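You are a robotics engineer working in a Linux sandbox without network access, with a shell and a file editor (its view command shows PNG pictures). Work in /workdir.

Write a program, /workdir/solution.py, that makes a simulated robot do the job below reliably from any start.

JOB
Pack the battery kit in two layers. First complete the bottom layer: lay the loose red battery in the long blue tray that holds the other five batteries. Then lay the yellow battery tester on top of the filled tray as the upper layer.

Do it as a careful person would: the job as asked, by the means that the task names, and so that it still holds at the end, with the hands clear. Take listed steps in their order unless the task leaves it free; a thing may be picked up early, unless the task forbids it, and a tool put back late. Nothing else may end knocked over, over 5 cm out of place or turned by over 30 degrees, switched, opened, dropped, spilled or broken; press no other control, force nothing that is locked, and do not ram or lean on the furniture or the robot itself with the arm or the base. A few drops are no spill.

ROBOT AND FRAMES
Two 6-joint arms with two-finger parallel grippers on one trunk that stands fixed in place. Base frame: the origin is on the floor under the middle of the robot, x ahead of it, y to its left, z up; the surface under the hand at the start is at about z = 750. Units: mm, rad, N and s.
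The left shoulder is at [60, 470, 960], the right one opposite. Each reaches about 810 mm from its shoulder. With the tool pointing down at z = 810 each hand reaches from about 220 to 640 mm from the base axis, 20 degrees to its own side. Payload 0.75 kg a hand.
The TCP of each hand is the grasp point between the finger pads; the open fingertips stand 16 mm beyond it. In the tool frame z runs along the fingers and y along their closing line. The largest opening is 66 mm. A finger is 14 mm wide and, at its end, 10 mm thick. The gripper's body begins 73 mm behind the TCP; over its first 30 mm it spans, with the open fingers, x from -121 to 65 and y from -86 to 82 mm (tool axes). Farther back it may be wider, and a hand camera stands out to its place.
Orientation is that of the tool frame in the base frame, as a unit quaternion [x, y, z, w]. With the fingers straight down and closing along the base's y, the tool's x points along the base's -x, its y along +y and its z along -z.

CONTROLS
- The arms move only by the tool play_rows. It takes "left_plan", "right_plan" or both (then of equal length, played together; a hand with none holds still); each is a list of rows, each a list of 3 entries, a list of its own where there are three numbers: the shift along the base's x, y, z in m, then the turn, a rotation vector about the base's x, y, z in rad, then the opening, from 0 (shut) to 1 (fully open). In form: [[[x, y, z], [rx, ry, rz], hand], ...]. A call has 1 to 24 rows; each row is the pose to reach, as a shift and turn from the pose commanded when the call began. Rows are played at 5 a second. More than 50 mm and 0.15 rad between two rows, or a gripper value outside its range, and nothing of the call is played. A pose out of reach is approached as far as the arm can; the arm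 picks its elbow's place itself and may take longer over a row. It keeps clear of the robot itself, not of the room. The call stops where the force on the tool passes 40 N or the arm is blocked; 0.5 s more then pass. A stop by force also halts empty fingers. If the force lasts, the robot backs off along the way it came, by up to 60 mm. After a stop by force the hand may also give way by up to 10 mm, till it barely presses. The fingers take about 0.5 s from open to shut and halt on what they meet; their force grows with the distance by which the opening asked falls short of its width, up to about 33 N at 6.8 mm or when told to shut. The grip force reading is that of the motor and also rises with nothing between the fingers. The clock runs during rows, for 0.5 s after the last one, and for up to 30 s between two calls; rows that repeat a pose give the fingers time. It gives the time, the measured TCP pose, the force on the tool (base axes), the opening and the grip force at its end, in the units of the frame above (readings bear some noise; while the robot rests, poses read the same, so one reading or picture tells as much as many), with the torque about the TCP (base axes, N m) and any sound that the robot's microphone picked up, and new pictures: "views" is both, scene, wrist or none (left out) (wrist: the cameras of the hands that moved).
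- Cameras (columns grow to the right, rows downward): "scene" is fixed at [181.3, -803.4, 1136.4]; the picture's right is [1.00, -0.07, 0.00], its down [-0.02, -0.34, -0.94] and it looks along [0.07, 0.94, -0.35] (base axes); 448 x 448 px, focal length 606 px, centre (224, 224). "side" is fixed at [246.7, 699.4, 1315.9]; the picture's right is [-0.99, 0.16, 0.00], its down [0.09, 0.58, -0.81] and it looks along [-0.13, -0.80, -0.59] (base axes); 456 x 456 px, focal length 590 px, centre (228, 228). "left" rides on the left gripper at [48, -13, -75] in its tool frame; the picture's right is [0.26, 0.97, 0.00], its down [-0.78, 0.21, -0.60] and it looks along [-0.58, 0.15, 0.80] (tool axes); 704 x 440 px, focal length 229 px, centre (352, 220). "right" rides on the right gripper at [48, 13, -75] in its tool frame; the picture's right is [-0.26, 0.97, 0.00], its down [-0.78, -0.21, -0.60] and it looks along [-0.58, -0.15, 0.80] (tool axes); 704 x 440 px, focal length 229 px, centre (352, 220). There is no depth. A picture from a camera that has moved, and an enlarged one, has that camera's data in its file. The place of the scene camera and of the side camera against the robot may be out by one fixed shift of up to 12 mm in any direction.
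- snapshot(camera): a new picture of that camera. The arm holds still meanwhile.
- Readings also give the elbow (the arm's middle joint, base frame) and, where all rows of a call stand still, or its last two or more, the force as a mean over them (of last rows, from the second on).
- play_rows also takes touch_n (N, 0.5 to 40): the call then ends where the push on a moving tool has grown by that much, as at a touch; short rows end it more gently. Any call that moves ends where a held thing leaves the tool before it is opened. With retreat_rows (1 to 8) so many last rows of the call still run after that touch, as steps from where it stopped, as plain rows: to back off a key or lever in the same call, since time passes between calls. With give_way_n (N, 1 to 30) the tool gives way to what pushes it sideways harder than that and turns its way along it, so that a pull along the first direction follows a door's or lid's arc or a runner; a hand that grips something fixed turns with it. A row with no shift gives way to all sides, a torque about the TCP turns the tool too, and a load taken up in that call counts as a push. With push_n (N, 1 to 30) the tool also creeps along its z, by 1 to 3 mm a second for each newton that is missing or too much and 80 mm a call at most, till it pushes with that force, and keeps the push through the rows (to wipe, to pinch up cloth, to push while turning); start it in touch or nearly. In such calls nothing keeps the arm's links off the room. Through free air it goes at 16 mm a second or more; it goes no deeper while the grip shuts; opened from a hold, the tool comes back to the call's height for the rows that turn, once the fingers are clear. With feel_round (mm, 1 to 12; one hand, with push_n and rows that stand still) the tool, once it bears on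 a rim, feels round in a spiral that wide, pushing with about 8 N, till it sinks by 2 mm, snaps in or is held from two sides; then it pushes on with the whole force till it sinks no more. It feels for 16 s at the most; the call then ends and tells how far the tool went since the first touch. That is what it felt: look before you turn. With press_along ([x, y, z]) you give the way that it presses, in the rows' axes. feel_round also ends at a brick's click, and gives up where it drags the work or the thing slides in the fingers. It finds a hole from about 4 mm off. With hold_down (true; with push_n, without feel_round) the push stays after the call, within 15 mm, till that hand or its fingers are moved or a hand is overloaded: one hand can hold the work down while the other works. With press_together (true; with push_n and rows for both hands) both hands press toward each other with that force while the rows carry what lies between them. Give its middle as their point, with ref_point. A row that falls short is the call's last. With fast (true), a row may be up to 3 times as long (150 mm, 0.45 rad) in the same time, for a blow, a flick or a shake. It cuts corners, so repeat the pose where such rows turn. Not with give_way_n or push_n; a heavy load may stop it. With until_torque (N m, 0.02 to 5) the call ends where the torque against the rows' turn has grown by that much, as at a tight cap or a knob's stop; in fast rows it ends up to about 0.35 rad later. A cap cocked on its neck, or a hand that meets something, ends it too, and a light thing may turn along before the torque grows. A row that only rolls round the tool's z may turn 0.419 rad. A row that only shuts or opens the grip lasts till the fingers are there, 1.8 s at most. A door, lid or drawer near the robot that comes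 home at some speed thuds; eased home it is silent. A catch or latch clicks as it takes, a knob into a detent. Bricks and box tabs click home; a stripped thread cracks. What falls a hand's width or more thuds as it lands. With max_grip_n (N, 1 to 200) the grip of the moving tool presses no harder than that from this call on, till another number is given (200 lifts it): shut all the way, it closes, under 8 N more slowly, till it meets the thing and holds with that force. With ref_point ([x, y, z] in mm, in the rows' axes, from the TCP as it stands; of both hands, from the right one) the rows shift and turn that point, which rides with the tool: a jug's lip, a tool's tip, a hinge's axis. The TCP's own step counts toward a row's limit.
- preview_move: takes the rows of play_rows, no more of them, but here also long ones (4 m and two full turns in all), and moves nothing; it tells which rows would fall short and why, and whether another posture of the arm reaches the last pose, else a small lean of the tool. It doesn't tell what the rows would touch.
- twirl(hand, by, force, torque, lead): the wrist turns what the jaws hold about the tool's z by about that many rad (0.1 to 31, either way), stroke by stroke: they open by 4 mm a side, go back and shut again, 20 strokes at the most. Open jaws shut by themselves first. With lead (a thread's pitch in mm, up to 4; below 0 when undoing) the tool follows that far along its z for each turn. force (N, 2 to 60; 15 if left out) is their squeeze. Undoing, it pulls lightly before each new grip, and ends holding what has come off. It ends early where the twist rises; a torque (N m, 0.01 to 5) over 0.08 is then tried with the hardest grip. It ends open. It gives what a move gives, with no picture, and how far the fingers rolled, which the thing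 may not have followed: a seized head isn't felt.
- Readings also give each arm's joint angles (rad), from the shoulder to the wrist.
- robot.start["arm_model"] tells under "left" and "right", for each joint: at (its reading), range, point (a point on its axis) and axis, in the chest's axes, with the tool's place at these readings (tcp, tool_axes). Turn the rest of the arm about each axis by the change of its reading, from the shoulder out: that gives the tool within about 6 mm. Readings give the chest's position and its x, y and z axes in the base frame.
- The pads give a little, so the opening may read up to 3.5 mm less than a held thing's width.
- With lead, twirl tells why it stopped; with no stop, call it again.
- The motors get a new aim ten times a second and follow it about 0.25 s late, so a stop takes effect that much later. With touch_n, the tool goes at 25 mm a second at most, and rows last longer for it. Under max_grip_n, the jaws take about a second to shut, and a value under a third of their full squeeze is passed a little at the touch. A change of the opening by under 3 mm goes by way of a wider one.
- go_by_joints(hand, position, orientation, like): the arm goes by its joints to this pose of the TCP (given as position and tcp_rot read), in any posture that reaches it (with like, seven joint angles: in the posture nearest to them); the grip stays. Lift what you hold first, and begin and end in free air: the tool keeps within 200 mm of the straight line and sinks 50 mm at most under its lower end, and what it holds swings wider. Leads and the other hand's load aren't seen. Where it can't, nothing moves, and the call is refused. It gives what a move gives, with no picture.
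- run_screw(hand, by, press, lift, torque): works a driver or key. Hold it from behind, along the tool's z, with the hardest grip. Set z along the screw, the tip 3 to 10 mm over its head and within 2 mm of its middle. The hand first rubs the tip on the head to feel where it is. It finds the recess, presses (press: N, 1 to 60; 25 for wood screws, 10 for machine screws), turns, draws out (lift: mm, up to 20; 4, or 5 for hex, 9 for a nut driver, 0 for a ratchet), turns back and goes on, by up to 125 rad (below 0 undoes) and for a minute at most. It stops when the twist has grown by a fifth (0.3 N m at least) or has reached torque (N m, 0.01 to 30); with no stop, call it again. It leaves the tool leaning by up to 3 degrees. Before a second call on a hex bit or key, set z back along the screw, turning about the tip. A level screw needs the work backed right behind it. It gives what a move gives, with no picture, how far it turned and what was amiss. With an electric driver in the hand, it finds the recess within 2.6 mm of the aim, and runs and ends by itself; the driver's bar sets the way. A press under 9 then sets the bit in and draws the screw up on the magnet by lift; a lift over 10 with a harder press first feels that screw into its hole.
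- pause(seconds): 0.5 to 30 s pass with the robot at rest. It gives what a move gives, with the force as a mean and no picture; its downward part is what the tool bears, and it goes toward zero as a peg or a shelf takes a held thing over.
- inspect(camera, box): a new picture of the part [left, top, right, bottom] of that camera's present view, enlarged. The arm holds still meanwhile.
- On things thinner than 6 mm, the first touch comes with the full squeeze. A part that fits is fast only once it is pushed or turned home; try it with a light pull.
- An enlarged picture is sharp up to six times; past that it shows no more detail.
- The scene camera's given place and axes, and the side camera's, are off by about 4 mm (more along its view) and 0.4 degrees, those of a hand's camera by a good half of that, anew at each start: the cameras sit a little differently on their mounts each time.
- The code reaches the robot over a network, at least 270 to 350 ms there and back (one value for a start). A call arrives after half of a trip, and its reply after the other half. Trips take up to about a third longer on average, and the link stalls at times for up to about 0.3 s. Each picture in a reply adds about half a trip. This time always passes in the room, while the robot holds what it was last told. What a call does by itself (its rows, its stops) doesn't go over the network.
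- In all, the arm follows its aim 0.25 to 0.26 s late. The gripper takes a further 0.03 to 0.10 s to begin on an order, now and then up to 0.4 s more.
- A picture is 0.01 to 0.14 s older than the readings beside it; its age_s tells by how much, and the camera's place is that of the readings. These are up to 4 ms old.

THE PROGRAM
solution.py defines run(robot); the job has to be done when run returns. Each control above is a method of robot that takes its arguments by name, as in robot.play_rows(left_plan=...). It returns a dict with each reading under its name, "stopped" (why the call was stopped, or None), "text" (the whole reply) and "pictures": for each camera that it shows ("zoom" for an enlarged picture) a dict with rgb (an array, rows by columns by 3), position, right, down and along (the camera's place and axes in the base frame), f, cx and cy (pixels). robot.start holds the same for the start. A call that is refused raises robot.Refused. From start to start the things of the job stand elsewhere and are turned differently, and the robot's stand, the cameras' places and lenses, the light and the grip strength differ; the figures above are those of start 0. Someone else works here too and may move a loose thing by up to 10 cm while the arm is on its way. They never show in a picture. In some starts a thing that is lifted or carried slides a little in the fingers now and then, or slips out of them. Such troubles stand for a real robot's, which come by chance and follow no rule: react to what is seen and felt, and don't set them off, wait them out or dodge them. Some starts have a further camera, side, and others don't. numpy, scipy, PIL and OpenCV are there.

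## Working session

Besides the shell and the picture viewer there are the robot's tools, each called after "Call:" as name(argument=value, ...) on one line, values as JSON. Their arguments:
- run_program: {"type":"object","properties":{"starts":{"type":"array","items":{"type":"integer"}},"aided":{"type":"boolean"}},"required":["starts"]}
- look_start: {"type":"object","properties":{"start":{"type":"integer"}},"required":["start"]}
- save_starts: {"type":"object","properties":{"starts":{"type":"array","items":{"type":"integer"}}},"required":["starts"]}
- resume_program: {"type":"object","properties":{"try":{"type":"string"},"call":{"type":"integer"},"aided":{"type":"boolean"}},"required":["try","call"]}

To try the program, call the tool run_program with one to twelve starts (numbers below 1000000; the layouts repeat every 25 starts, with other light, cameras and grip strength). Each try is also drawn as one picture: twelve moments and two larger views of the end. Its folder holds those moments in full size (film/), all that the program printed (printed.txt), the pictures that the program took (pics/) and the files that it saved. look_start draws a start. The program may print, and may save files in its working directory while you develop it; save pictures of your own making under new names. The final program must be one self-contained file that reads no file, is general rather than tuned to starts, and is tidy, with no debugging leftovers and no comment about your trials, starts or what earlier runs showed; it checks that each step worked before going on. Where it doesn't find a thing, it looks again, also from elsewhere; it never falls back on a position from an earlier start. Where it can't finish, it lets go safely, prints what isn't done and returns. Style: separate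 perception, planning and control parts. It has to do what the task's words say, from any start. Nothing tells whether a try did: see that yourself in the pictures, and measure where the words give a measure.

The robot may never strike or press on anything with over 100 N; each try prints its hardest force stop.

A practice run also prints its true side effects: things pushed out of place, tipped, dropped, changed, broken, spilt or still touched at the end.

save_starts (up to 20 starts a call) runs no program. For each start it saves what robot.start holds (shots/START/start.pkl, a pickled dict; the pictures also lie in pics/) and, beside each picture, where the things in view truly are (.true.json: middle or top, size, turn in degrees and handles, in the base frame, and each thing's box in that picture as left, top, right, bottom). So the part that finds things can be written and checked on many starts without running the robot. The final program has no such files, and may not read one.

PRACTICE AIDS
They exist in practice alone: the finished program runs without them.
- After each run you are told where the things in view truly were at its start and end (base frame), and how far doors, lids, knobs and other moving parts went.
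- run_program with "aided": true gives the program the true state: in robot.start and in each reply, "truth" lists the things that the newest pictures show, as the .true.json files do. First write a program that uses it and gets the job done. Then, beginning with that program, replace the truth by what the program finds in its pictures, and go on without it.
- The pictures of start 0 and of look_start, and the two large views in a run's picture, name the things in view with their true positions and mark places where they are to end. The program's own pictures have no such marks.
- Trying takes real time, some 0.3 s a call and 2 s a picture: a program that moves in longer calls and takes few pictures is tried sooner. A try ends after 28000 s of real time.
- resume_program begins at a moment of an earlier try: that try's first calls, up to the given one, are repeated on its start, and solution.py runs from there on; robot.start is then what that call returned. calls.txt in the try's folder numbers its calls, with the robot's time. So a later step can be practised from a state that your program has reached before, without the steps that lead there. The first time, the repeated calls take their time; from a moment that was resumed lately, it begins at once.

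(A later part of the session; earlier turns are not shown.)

```bash
cd /workdir; sed -n '/== grasp battery/,/== packed battery/p;/== grasp tester/,$p' runs/007_start2/log.txt | cut -c1-165 | grep -v 'survey\|choose'; grep 'tray z[2-9]' runs/007_start2/log.txt | cut -c1-120
```

```text
== grasp battery ->  12.3
 mv c37 t55.1 r [ 271.7 -251.2  850.6] err [ -7.2  -3.6 -13.5] rot [-1.3  1.8  0.2] F [-0.3, -0.3, -11.0] w 12.3 
  fit#25 c38 battery z2.4 sup 0.85 vis 0.45 str 1.2 t [ 5.7 -0.2 12.8] yaw 179.8 tilt [-6.9  0. ] dz 0.0 w [-0. -0.]
 mv c40 t61.9 r [375.1  32.2 829.4] err [3.7 0.5 4.6] rot [-2.7 -0.8 -0.4] F [-10.6, -15.9, 0.6] w 12.3 
  fit#26 c41 battery z1.0 sup 0.84 vis 0.42 str 0.6 t [ 6.  -0.5 12.5] yaw -179.8 tilt [-7.3 -0.1] dz 0.0 w [-0.  0.]
  fit#27 c41 tray z1.0 sup 0.98 vis 0.63 str 2.0 t [347.9  57.7 750. ] yaw 17.4 tilt [-0.  0.] dz -0.3 w [-1.5 -0.5]
 mv c42 t65.3 r [386.8  68.3 831. ] err [-1.4  0.4 -1.4] rot [-0.2 -0.4  0.1] F [-16.0, -24.4, 0.8] w 12.3 
  fit#28 c43 battery z1.0 sup 0.92 vis 0.42 str 0.6 t [ 5.8 -0.5 12.4] yaw 179.9 tilt [-6.5 -0.1] dz 0.0 w [-0. -0.]
  fit#29 c43 tray z1.0 sup 0.95 vis 0.63 str 1.4 t [342.   58.3 750. ] yaw 17.3 tilt [ 0.  -0.1] dz -0.3 w [-0.9 -0.3]
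 mv c44 t68.7 r [380.8  69.2 799.5] err [ 2.6 -1.8  0.6] rot [-0.2  0.1 -0.4] F [-14.1, -22.9, 2.8] w 12.3 
 mv c45 t70.7 r [380.8  69.2 799.5] err [-0.2  0.8 -0.1] rot [0. 0. 0.] F [-13.6, -21.0, 1.8] w 12.3 
  fit#30 c46 battery z1.0 sup 0.84 vis 0.42 str 0.6 t [ 6.  -0.5 12.4] yaw -179.9 tilt [-6.4 -0.1] dz 0.0 w [-0. -0.]
  fit#31 c46 tray z1.0 sup 0.90 vis 0.60 str 0.3 t [342.6  58.4 750. ] yaw 17.3 tilt [ 0. -0.] dz -0.4 w [-0.7 -0.2]
 mv c47 t74.3 r [381.4  69.2 774.6] err [0.6 2.5 4.1] rot [ 0.4 -0.5 -0.1] F [2.0, 2.7, 4.2] w 12.3 T
 mv c48 t76.3 r [381.5  71.2 774.6] err [ 0.1 -0.1  0.8] rot [-0.1 -0.1  0.1] F [2.5, 4.5, 4.8] w 12.3 T
 mv c49 t78.4 r [381.5  71.  774.6] err [-0.1 -0.2 -0.5] rot [ 0.1  0.1 -0.1] F [1.0, 0.6, 5.6] w 12.3 T
== lower -> -0.5 12.3
== release ->  22.5
 mv c51 t83.2 r [381.3  71.6 873.7] err [ -3.1  -5.7 -33. ] rot [-0.8  0.7  0. ] F [0.5, 0.8, -7.8] w 22.5 
 mv c52 t85.8 r [378.2  65.9 873.5] err [2.1 2.9 3. ] rot [ 1.1 -0.6 -0.3] F [16.2, 25.6, -1.2] w 22.5 
 mv c54 t91.7 r [ 290. -380. 1000.] err [ 3.6  6.2 28.5] rot [2.6 2.8 0.2] F [11.9, 5.1, 2.3] w 22.5 
 mv c56 t97.5 l [342.6  58.4 885. ] err [-2.3  2.7  0.5] rot [-0.4  0.8  0.7] F [-11.7, 17.0, -1.3] w 66.0 
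  fit#32 c58 tray z2.2 sup 0.98 vis 0.86 str 0.4 t [340.5  52.9 750.1] yaw 30.3 tilt [ 0. -0.] dz -3.3 w [ 1.4 -4.7]
== gap [62.   0.  10.7] 95
  fit#33 c60 battery z4.0 sup 0.95 vis 1.00 str 0.3 t [371.8  82.2 762.1] yaw 126.7 tilt [1.7 0.2] dz -3.3 w [ 1.4 -4.7]
  fit#34 c60 battery z4.0 sup 0.94 vis 1.00 str 0.6 t [371.9  82.  761.9] yaw -52.6 tilt [-5.1 -1.2] dz -3.3 w [ 1.4 -4.7]
== packed battery True [42.6  3.3 11.3] -83 [-5.2  0. ]
== grasp tester ->  49.7
 mv c95 t163.1 l [391.  267.6 855.8] err [ -7.5   4.6 -17.9] rot [ 1.2  2.3 -0.2] F [-1.5, 0.4, -10.0] w 49.7 
  fit#50 c96 tester z1.3 sup 0.99 vis 0.84 str 1.3 t [-2.8  0.3 22.1] yaw -0.9 tilt [0.8 0.8] dz 0.0 w [0. 0.]
 mv c98 t169.9 l [364.7 -55.6 836.6] err [8.4 0.  8.3] rot [-0.2 -1.8  0.4] F [-15.8, 25.6, -1.1] w 49.7 
  fit#51 c99 tester z1.0 sup 0.98 vis 0.83 str 1.1 t [-2.8  0.2 22. ] yaw -0.9 tilt [0.9 0.6] dz 0.0 w [0. 0.]
  fit#52 c99 tray z1.0 sup 0.89 vis 0.40 str 1.2 t [330.3  54.2 750. ] yaw 28.8 tilt [-0.  0.] dz -1.2 w [ 1.6 -5.2]
 mv c100 t173.6 l [328.2  53.  837.9] err [ -3.    0.9 -15.5] rot [1.  1.1 0.1] F [12.6, -19.5, -6.6] w 49.7 
  fit#53 c101 tester z1.0 sup 0.98 vis 0.83 str 1.1 t [-2.6  0.1 21.9] yaw -0.9 tilt [0.6 0.6] dz 0.0 w [ 0. -0.]
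  fit#54 c101 tray z1.0 sup 0.96 vis 0.13 str 1.1 t [331.9  51.4 750. ] yaw 30.6 tilt [-0.  0.] dz -4.2 w [ 2.5 -5.1]
 mv c102 t176.3 l [330.2  50.4 818.9] err [ 0.5 -0.1  1.7] rot [-0.   0.2 -0.4] F [12.8, -17.8, -4.5] w 49.7 
  fit#55 c103 tester z1.0 sup 0.98 vis 0.83 str 1.0 t [-2.6  0.1 21.9] yaw -0.9 tilt [0.6 0.5] dz 0.0 w [ 0. -0.]
  fit#56 c103 tray z1.0 sup 1.00 vis 0.13 str 0.1 t [332.1  51.  750. ] yaw 30.6 tilt [-0.  0.] dz -4.3 w [ 2.6 -5.1]
 mv c104 t180.2 l [330.5  50.  793.9] err [ 4.2 -3.8 20.6] rot [-1.7 -1.5  0.3] F [-0.3, -0.8, 4.4] w 49.7 T
 mv c105 t183.0 l [332.1  48.8 793.9] err [ 1.2 -1.   1.7] rot [-0.2 -0.   0.3] F [3.0, -3.8, 7.0] w 49.7 T
 mv c106 t185.1 l [333.1  48.  793.9] err [ 0.3 -0.5  1.1] rot [-0.1 -0.1 -0.1] F [3.9, -6.3, 9.2] w 49.7 T
 mv c107 t187.1 l [333.3  47.6 793.9] err [ 0.2 -0.3  1.1] rot [-0.1 -0.   0. ] F [2.5, -4.1, 10.8] w 49.7 T
== lower -> 1.2 49.7
== release ->  61.6
 mv c110 t192.8 l [332.8  48.2 872.5] err [ -4.4   5.5 -24.1] rot [ 2.5  1.7 -0.2] F [-1.5, 1.9, -10.0] w 61.6 
 mv c112 t198.6 l [332.1  51.  885. ] err [ 0.8 -1.5 -0.2] rot [ 0.8  4.4 -0. ] F [-0.2, 0.6, -8.1] w 61.6 
  fit#57 c115 tray z2.1 sup 1.00 vis 0.83 str 1.2 t [340.2  52.4 750. ] yaw 30.0 tilt [0.  0.1] dz -4.1 w [ 1. -5.]
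== gap [-12.    0.   10.7] 90
  fit#58 c117 tester z2.8 sup 0.35 vis 0.97 str 0.4 t [331.8  50.7 768.2] yaw 30.5 tilt [-1.9 -3.4] dz -4.1 w [ 1. -5.]
  fit#59 c117 tester z2.8 sup 0.81 vis 0.97 str 0.5 t [332.5  50.3 767.2] yaw -149.6 tilt [-0.1  4.7] dz -4.1 w [ 1. -5.]
== packed tester True [-7.7  2.1 17.2] -180 [-0.1  4.8]
 mv c118 t207.4 l [ 290.  380. 1000.] err [ 5.  -5.6 20.3] rot [ 0.5 -2.1 -0.5] F [11.1, -6.9, 2.7] w 65.7 
The kit is packed.
  fit#4 c8 tray z7.6 sup 0.74 vis 1.00 str 6.2 t [330.5  37.6 749.9] yaw 23.1 tilt [-1.1  0.3] dz 26.5 w [-0.2 -1.4]
  fit#5 c10 tray z9.8 sup 1.00 vis 1.00 str 1.0 t [345.8  56.4 750. ] yaw 24.3 tilt [0.1 0.1] dz -4.8 w [-0.1  0.1]
  fit#6 c13 tray z2.2 sup 1.00 vis 0.89 str 1.6 t [347.4  58.6 750. ] yaw 29.9 tilt [-0.  0.] dz -3.1 w [ 1.3 -4.7]
  fit#32 c58 tray z2.2 sup 0.98 vis 0.86 str 0.4 t [340.5  52.9 750.1] yaw 30.3 tilt [ 0. -0.] dz -3.3 w [ 1.4 -4.7]
  fit#35 c64 tray z2.1 sup 0.99 vis 0.86 str 0.2 t [340.4  53.8 750. ] yaw 30.3 tilt [-0. -0.] dz -3.2 w [ 1.4 -4.7]
  fit#41 c78 tray z2.2 sup 1.00 vis 0.94 str 0.4 t [340.2  51.5 750. ] yaw 30.0 tilt [-0.  0.] dz -3.7 w [ 1.1 -5. ]
  fit#57 c115 tray z2.1 sup 1.00 vis 0.83 str 1.2 t [340.2  52.4 750. ] yaw 30.0 tilt [0.  0.1] dz -4.1 w [ 1. -5.]
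```

```bash
cd /workdir/dev; python3 fits.py 007_start6:95,114 007_start2:59,29,31,32
```

```text
(no output)
```

View /workdir/pics/a.png

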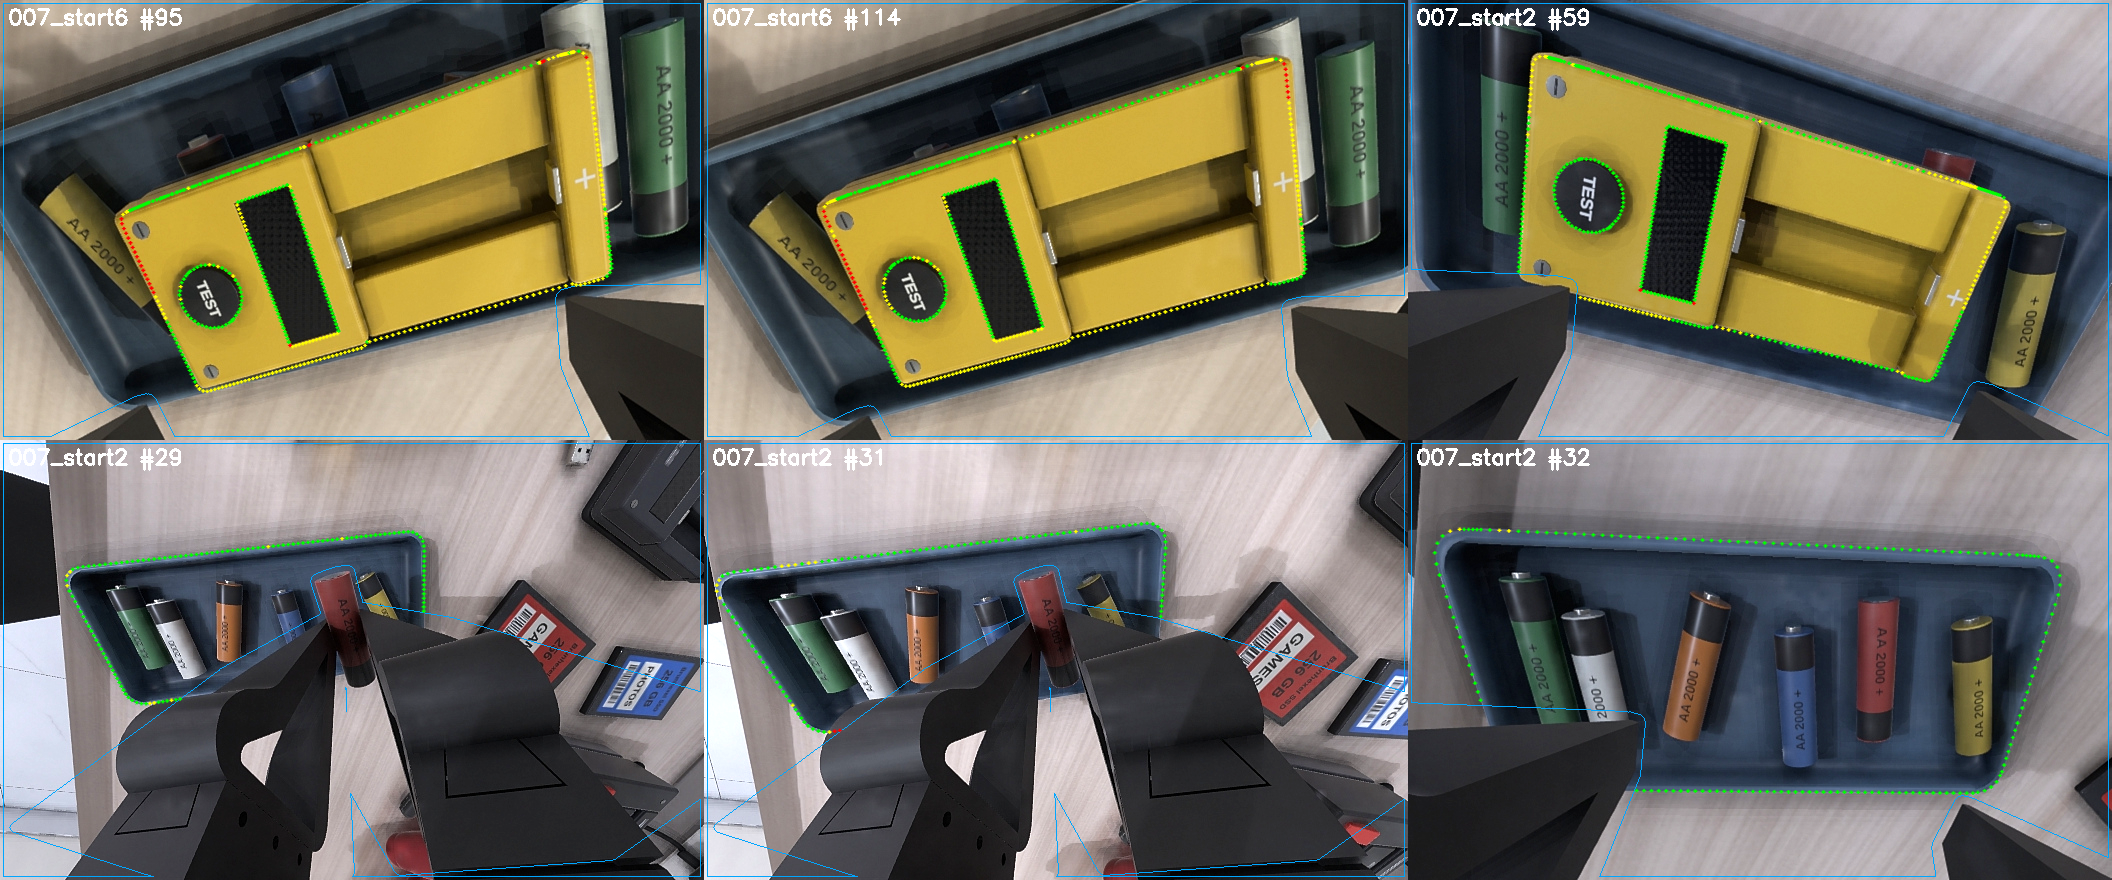

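```bash
cd /workdir; grep -A4 -B2 '!! 27\|!! 82' runs/007_start1/log.txt | cut -c1-150; grep -A5 -B2 '!! 49' runs/007_start6/log.txt | cut -c1-150; grep -h 'battery z[0-9.]* sup' runs/007_start*/log.txt | cut -c1-140 | awk '{print $2,$4,$6,$8,$10,$11,$12,$13,$14,$15,$16,$17,$18,$19,$20,$21,$22}' | head -70; sed -n 80,84p runs/007_start1/calls.txt | cut -c1-300
```

```text
 mv c25 t44.5 r [ 310.1 -336.3  787.8] err [-1.3 -0.4 -0.1] rot [-0.1 -0.2  0. ] F [0.8, 2.1, 7.0] w 32.1 
  fit#14 c26 battery z2.8 sup 0.94 vis 1.00 str 0.4 t [ 308.6 -341.   757.1] yaw 76.2 tilt [-0. -0.] dz 4.3 w [-1.7  1.3]
   !! 27 stopped in row 9 (right hand): the force on the tool changed by as much as was asked; the commanded pose now lies on the row's line, as far a
 mv c27 t47.8 r [ 310.1 -335.   763.2] err [-0.4 -1.4  2.8] rot [ 0.  -0.  -0.4] F [-1.7, -2.4, 1.8] w 32.1 T STOP
== lower -> 2.9 31.8
== grasp battery ->  13.0
 mv c30 t53.7 r [ 308.3 -336.9  850.1] err [-2.9 -0.6 -4.5] rot [-0.4  0.9  0. ] F [0.2, -0.3, -11.0] w 13.0 
--
== lower -> 0.3 66.0
== grasp tester ->  49.7
   !! 82 stopped in row 9 (left hand): the held thing left the tool; the commanded pose is now the measured one ["left joints allow a turn about the t
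Starting over: the tester has slipped out of the fingers.
 mv c83 t164.7 l [353.2 227.  871.9] err [ -2.9   3.7 -15.5] rot [1.2 1.1 0.1] F [-0.6, 1.9, -10.7] w 0.0 
 mv c84 t168.1 l [ 290.  380. 1000.] err [ 3.3 -5.5  5.6] rot [-1.7  1.4  0.6] F [1.5, -1.0, -9.2] w 0.0 
 mv c87 t177.2 r [327.8 -65.3 884.9] err [-2.4 -6.4 -0.6] rot [-0.2  1.4 -0.6] F [-9.3, -14.8, -0.2] w 65.7 
  fit#33 c48 battery z1.0 sup 0.91 vis 0.40 str 0.2 t [-5.1 -0.1  9.4] yaw 0.1 tilt [-2.6 -0. ] dz 0.0 w [-0.  0.]
  fit#34 c48 tray z1.0 sup 0.97 vis 0.56 str 0.7 t [388.4 -51.6 750. ] yaw 38.6 tilt [-0.1  0.1] dz 0.4 w [ 0.6 -1.1]
   !! 49 stopped in row 9 (right hand): the force on the tool changed by as much as was asked; the commanded pose now lies on the row's line, as far a
 mv c49 t80.0 r [419.4 -26.2 770.7] err [-1.5 -0.4 -0.4] rot [-0.3  0.3  0.1] F [-2.4, -2.0, -2.2] w 12.5 T STOP
== lower -> -0.3 12.5
== release ->  22.6
 mv c52 t86.1 r [417.9 -26.6 871.2] err [ -0.1   0.5 -15.7] rot [-0.8  0.8 -0.1] F [0.3, 0.4, -8.1] w 22.6 
 mv c53 t88.4 r [388.4 -51.6 885. ] err [2.9 1.4 5.3] rot [-0.1 -0.8  0.3] F [13.4, 14.3, -2.5] w 22.6 
c18 z16.4 0.14 1.00 0.4 t [ 516.5 -256.2 757. ] yaw 67.1 tilt [-0. -0.] dz
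c18 z16.4 0.08 1.00 0.3 t [ 519. -251.3 757. ] yaw -108.7 tilt [ 0. -0.]
c19 z13.6 0.81 1.00 3.2 t [ 314.9 -321.2 756.9] yaw 73.8 tilt [ 0.3 -0. ]
c19 z13.6 0.33 1.00 1.4 t [ 313.7 -339.3 757. ] yaw -106.4 tilt [-0.1 -0. ]
c22 z3.7 0.95 1.00 1.0 t [ 309.3 -342.1 757. ] yaw 76.0 tilt [ 0. -0.]
c22 z3.7 0.96 1.00 0.9 t [ 308.8 -343.2 757. ] yaw -103.9 tilt [-0. 0.] dz
c24 z3.3 0.96 1.00 1.1 t [ 308.5 -342.3 757. ] yaw 76.2 tilt [ 0.1 -0.
c26 z2.8 0.94 1.00 0.4 t [ 308.6 -341. 757.1] yaw 76.2 tilt [-0. -0.] dz 4.3
c31 z2.4 0.81 0.47 1.2 t [ 4.7 -0. 11.3] yaw 179.5 tilt [-0.6 -0. ] dz
c33 z1.0 0.91 0.40 1.4 t [ 3.9 -0.5 13.7] yaw 179.9 tilt [-1.6 0.1] dz -0.0
c35 z1.0 0.91 0.38 0.6 t [ 3.6 -0.5 14.2] yaw -180.0 tilt [-2.3 -0. ] dz
c37 z1.0 0.83 0.41 0.6 t [ 3.7 -0.6 14.3] yaw -179.7 tilt [-2. -0.1] dz -0.0
c46 z4.5 0.94 1.00 0.6 t [361.2 -52.1 761.2] yaw 137.3 tilt [-5.5 0.9] dz 1.2 w
c46 z4.5 0.96 1.00 0.4 t [361.3 -52.2 761.3] yaw -41.9 tilt [1.7 2.7] dz 1.2 w
c17 z26.1 0.65 1.00 0.6 t [ 272.6 -240.5 757. ] yaw 49.5 tilt [-0. 0.] dz
c17 z26.1 0.36 1.00 0.6 t [ 268.3 -246.3 757. ] yaw -131.3 tilt [-0. -0.] dz
c18 z10.9 0.63 0.54 0.5 t [567.5 70.8 757. ] yaw 166.4 tilt [ 0. -0.] dz
c18 z10.9 0.61 0.41 0.5 t [567.4 71. 757. ] yaw -13.6 tilt [-0. -0.] dz 1.0
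c20 z31.2 0.41 1.00 0.8 t [567.8 61.5 757. ] yaw -14.1 tilt [-0. 0.] dz 1.0
c20 z31.2 0.32 1.00 2.0 t [548.3 71.4 757. ] yaw 166.1 tilt [-0.1 0. ] dz
c21 z31.2 0.31 1.00 1.1 t [565.9 110.7 757. ] yaw 165.9 tilt [-0.1 0. ] dz
c21 z31.2 0.41 1.00 0.4 t [579.3 104.9 757. ] yaw -14.1 tilt [-0. 0.] dz 1.4
c22 z31.2 0.09 1.00 1.3 t [ 540.3 -155.4 757. ] yaw 89.9 tilt [ 0.1 -0.
c22 z31.2 0.08 1.00 0.7 t [ 528.7 -144.7 757. ] yaw -76.3 tilt [-0. -0.] dz
c23 z31.2 0.06 1.00 1.0 t [520.8 67. 757. ] yaw 153.4 tilt [-0. 0.] dz 0.5
c23 z31.2 0.07 1.00 1.0 t [521.8 66.7 757. ] yaw -26.5 tilt [0. 0.] dz 0.3
c25 z6.6 0.95 1.00 1.6 t [ 275.4 -250.2 757. ] yaw 41.9 tilt [0. 0.] dz
c25 z6.6 0.68 1.00 2.0 t [ 266.3 -256.4 757. ] yaw -138.6 tilt [-0.1 -0. ]
c28 z4.0 1.00 1.00 1.0 t [ 259.9 -251.6 757. ] yaw 42.6 tilt [ 0. -0.]
c28 z4.0 1.00 1.00 1.0 t [ 259.8 -251.6 757. ] yaw -137.4 tilt [-0. 0.] dz
c30 z3.3 0.96 1.00 1.8 t [ 262. -253.1 756.8] yaw 42.7 tilt [-0. -0.] dz 3.1
c32 z2.9 0.95 1.00 0.6 t [ 263.7 -253.7 756.9] yaw 42.9 tilt [-0. -0.] dz 3.4
c38 z2.4 0.85 0.45 1.2 t [ 5.7 -0.2 12.8] yaw 179.8 tilt [-6.9 0. ] dz
c41 z1.0 0.84 0.42 0.6 t [ 6. -0.5 12.5] yaw -179.8 tilt [-7.3 -0.1] dz 0.0
c43 z1.0 0.92 0.42 0.6 t [ 5.8 -0.5 12.4] yaw 179.9 tilt [-6.5 -0.1] dz 0.0
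c46 z1.0 0.84 0.42 0.6 t [ 6. -0.5 12.4] yaw -179.9 tilt [-6.4 -0.1] dz 0.0
c60 z4.0 0.95 1.00 0.3 t [371.8 82.2 762.1] yaw 126.7 tilt [1.7 0.2] dz -3.3 w
c60 z4.0 0.94 1.00 0.6 t [371.9 82. 761.9] yaw -52.6 tilt [-5.1 -1.2] dz -3.3 w
c17 z11.4 0.67 1.00 7.6 t [593.6 210.3 757.2] yaw 106.5 tilt [-0. -0.] dz -55.1 w
c17 z11.4 0.71 1.00 7.4 t [592.1 208.9 757.2] yaw -73.7 tilt [-0. -0.] dz -53.1 w
c18 z12.7 0.41 1.00 0.6 t [620.8 11.3 757. ] yaw 166.5 tilt [ 0. -0.] dz
c18 z12.7 0.32 1.00 0.8 t [622.2 12.1 757. ] yaw -13.5 tilt [-0. 0.] dz -4.5
c19 z13.4 0.24 1.00 1.0 t [ 624.9 -124.2 757. ] yaw 1.1 tilt [-0. 0.] dz
c19 z13.4 0.32 1.00 1.1 t [ 623.6 -125.1 757. ] yaw -178.8 tilt [0. 0.] dz
c20 z12.5 0.37 1.00 0.7 t [628. 44.8 757. ] yaw -13.6 tilt [-0. -0.] dz -0.2
c20 z12.5 0.43 1.00 1.0 t [623.3 40. 757. ] yaw 166.5 tilt [-0. -0.] dz 5.4
c22 z24.6 0.69 1.00 4.9 t [498.6 130.2 757.1] yaw 107.1 tilt [-0. 0.] dz -26.6 w
c22 z24.6 0.45 1.00 4.4 t [502.7 133.2 757.1] yaw -72.3 tilt [-0. 0.] dz -23.4 w
c23 z22.3 0.25 1.00 0.6 t [ 575.5 -186.7 757. ] yaw 46.6 tilt [-0. -0.] dz
c23 z22.3 0.12 1.00 1.6 t [ 585.2 -179.4 757. ] yaw -143.7 tilt [0.1 0. ]
c24 z25.1 0.40 1.00 1.4 t [617.4 8.6 757. ] yaw -13.7 tilt [-0.1 -0. ] dz
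c24 z25.1 0.34 1.00 0.7 t [605.5 2. 757. ] yaw 166.0 tilt [ 0. -0.] dz
c25 z17.4 0.86 1.00 1.5 t [ 437.2 -248.5 757. ] yaw 110.6 tilt [-0. 0.] dz
c25 z17.4 0.85 1.00 0.7 t [ 431.4 -252. 757. ] yaw -69.4 tilt [ 0. -0.]
c29 z4.6 0.93 1.00 1.7 t [ 430.3 -242.9 756.9] yaw 110.8 tilt [-0. 0.] dz 3.7
c29 z4.6 0.84 1.00 1.2 t [ 431.7 -247.9 756.9] yaw -69.0 tilt [-0. 0.] dz 3.1
c31 z3.3 0.87 1.00 0.9 t [ 431.7 -249. 757.1] yaw -69.2 tilt [-0.1 0. ] dz
c34 z2.8 0.85 1.00 0.4 t [ 431.4 -247.9 757. ] yaw -69.1 tilt [-0. 0.] dz
c37 z2.7 0.86 1.00 0.3 t [ 431.3 -248.1 757. ] yaw -69.1 tilt [-0. -0.] dz
c43 z2.4 0.65 0.44 2.1 t [-7.7 -0.1 11.5] yaw -1.1 tilt [ 4.7 -0.1] dz 0.0
c43 z2.4 0.75 0.25 0.3 t [-6.2 -0.2 11.5] yaw -0.0 tilt [-2. -0.] dz 0.0 w
c45 z1.0 0.88 0.40 1.6 t [-5.2 -0.3 9.8] yaw 0.4 tilt [-2.5 -0. ] dz 0.0
c46 z1.0 0.88 0.40 0.4 t [-5. -0.2 9.4] yaw 0.3 tilt [-2.7 -0. ] dz 0.0
c48 z1.0 0.91 0.40 0.2 t [-5.1 -0.1 9.4] yaw 0.1 tilt [-2.6 -0. ] dz 0.0
c58 z4.8 0.93 1.00 0.6 t [414.7 -25.6 761.8] yaw 132.1 tilt [-5.8 -0.4] dz 0.1 w
c58 z4.8 0.93 1.00 0.3 t [414.9 -25.8 761.9] yaw -47.1 tilt [ 2.4 -0.1] dz 0.1
80 157.9 s play_rows
81 159.5 s play_rows
82 162.2 s play_rows
83 164.7 s play_rows
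84 168.1 s play_rows
```

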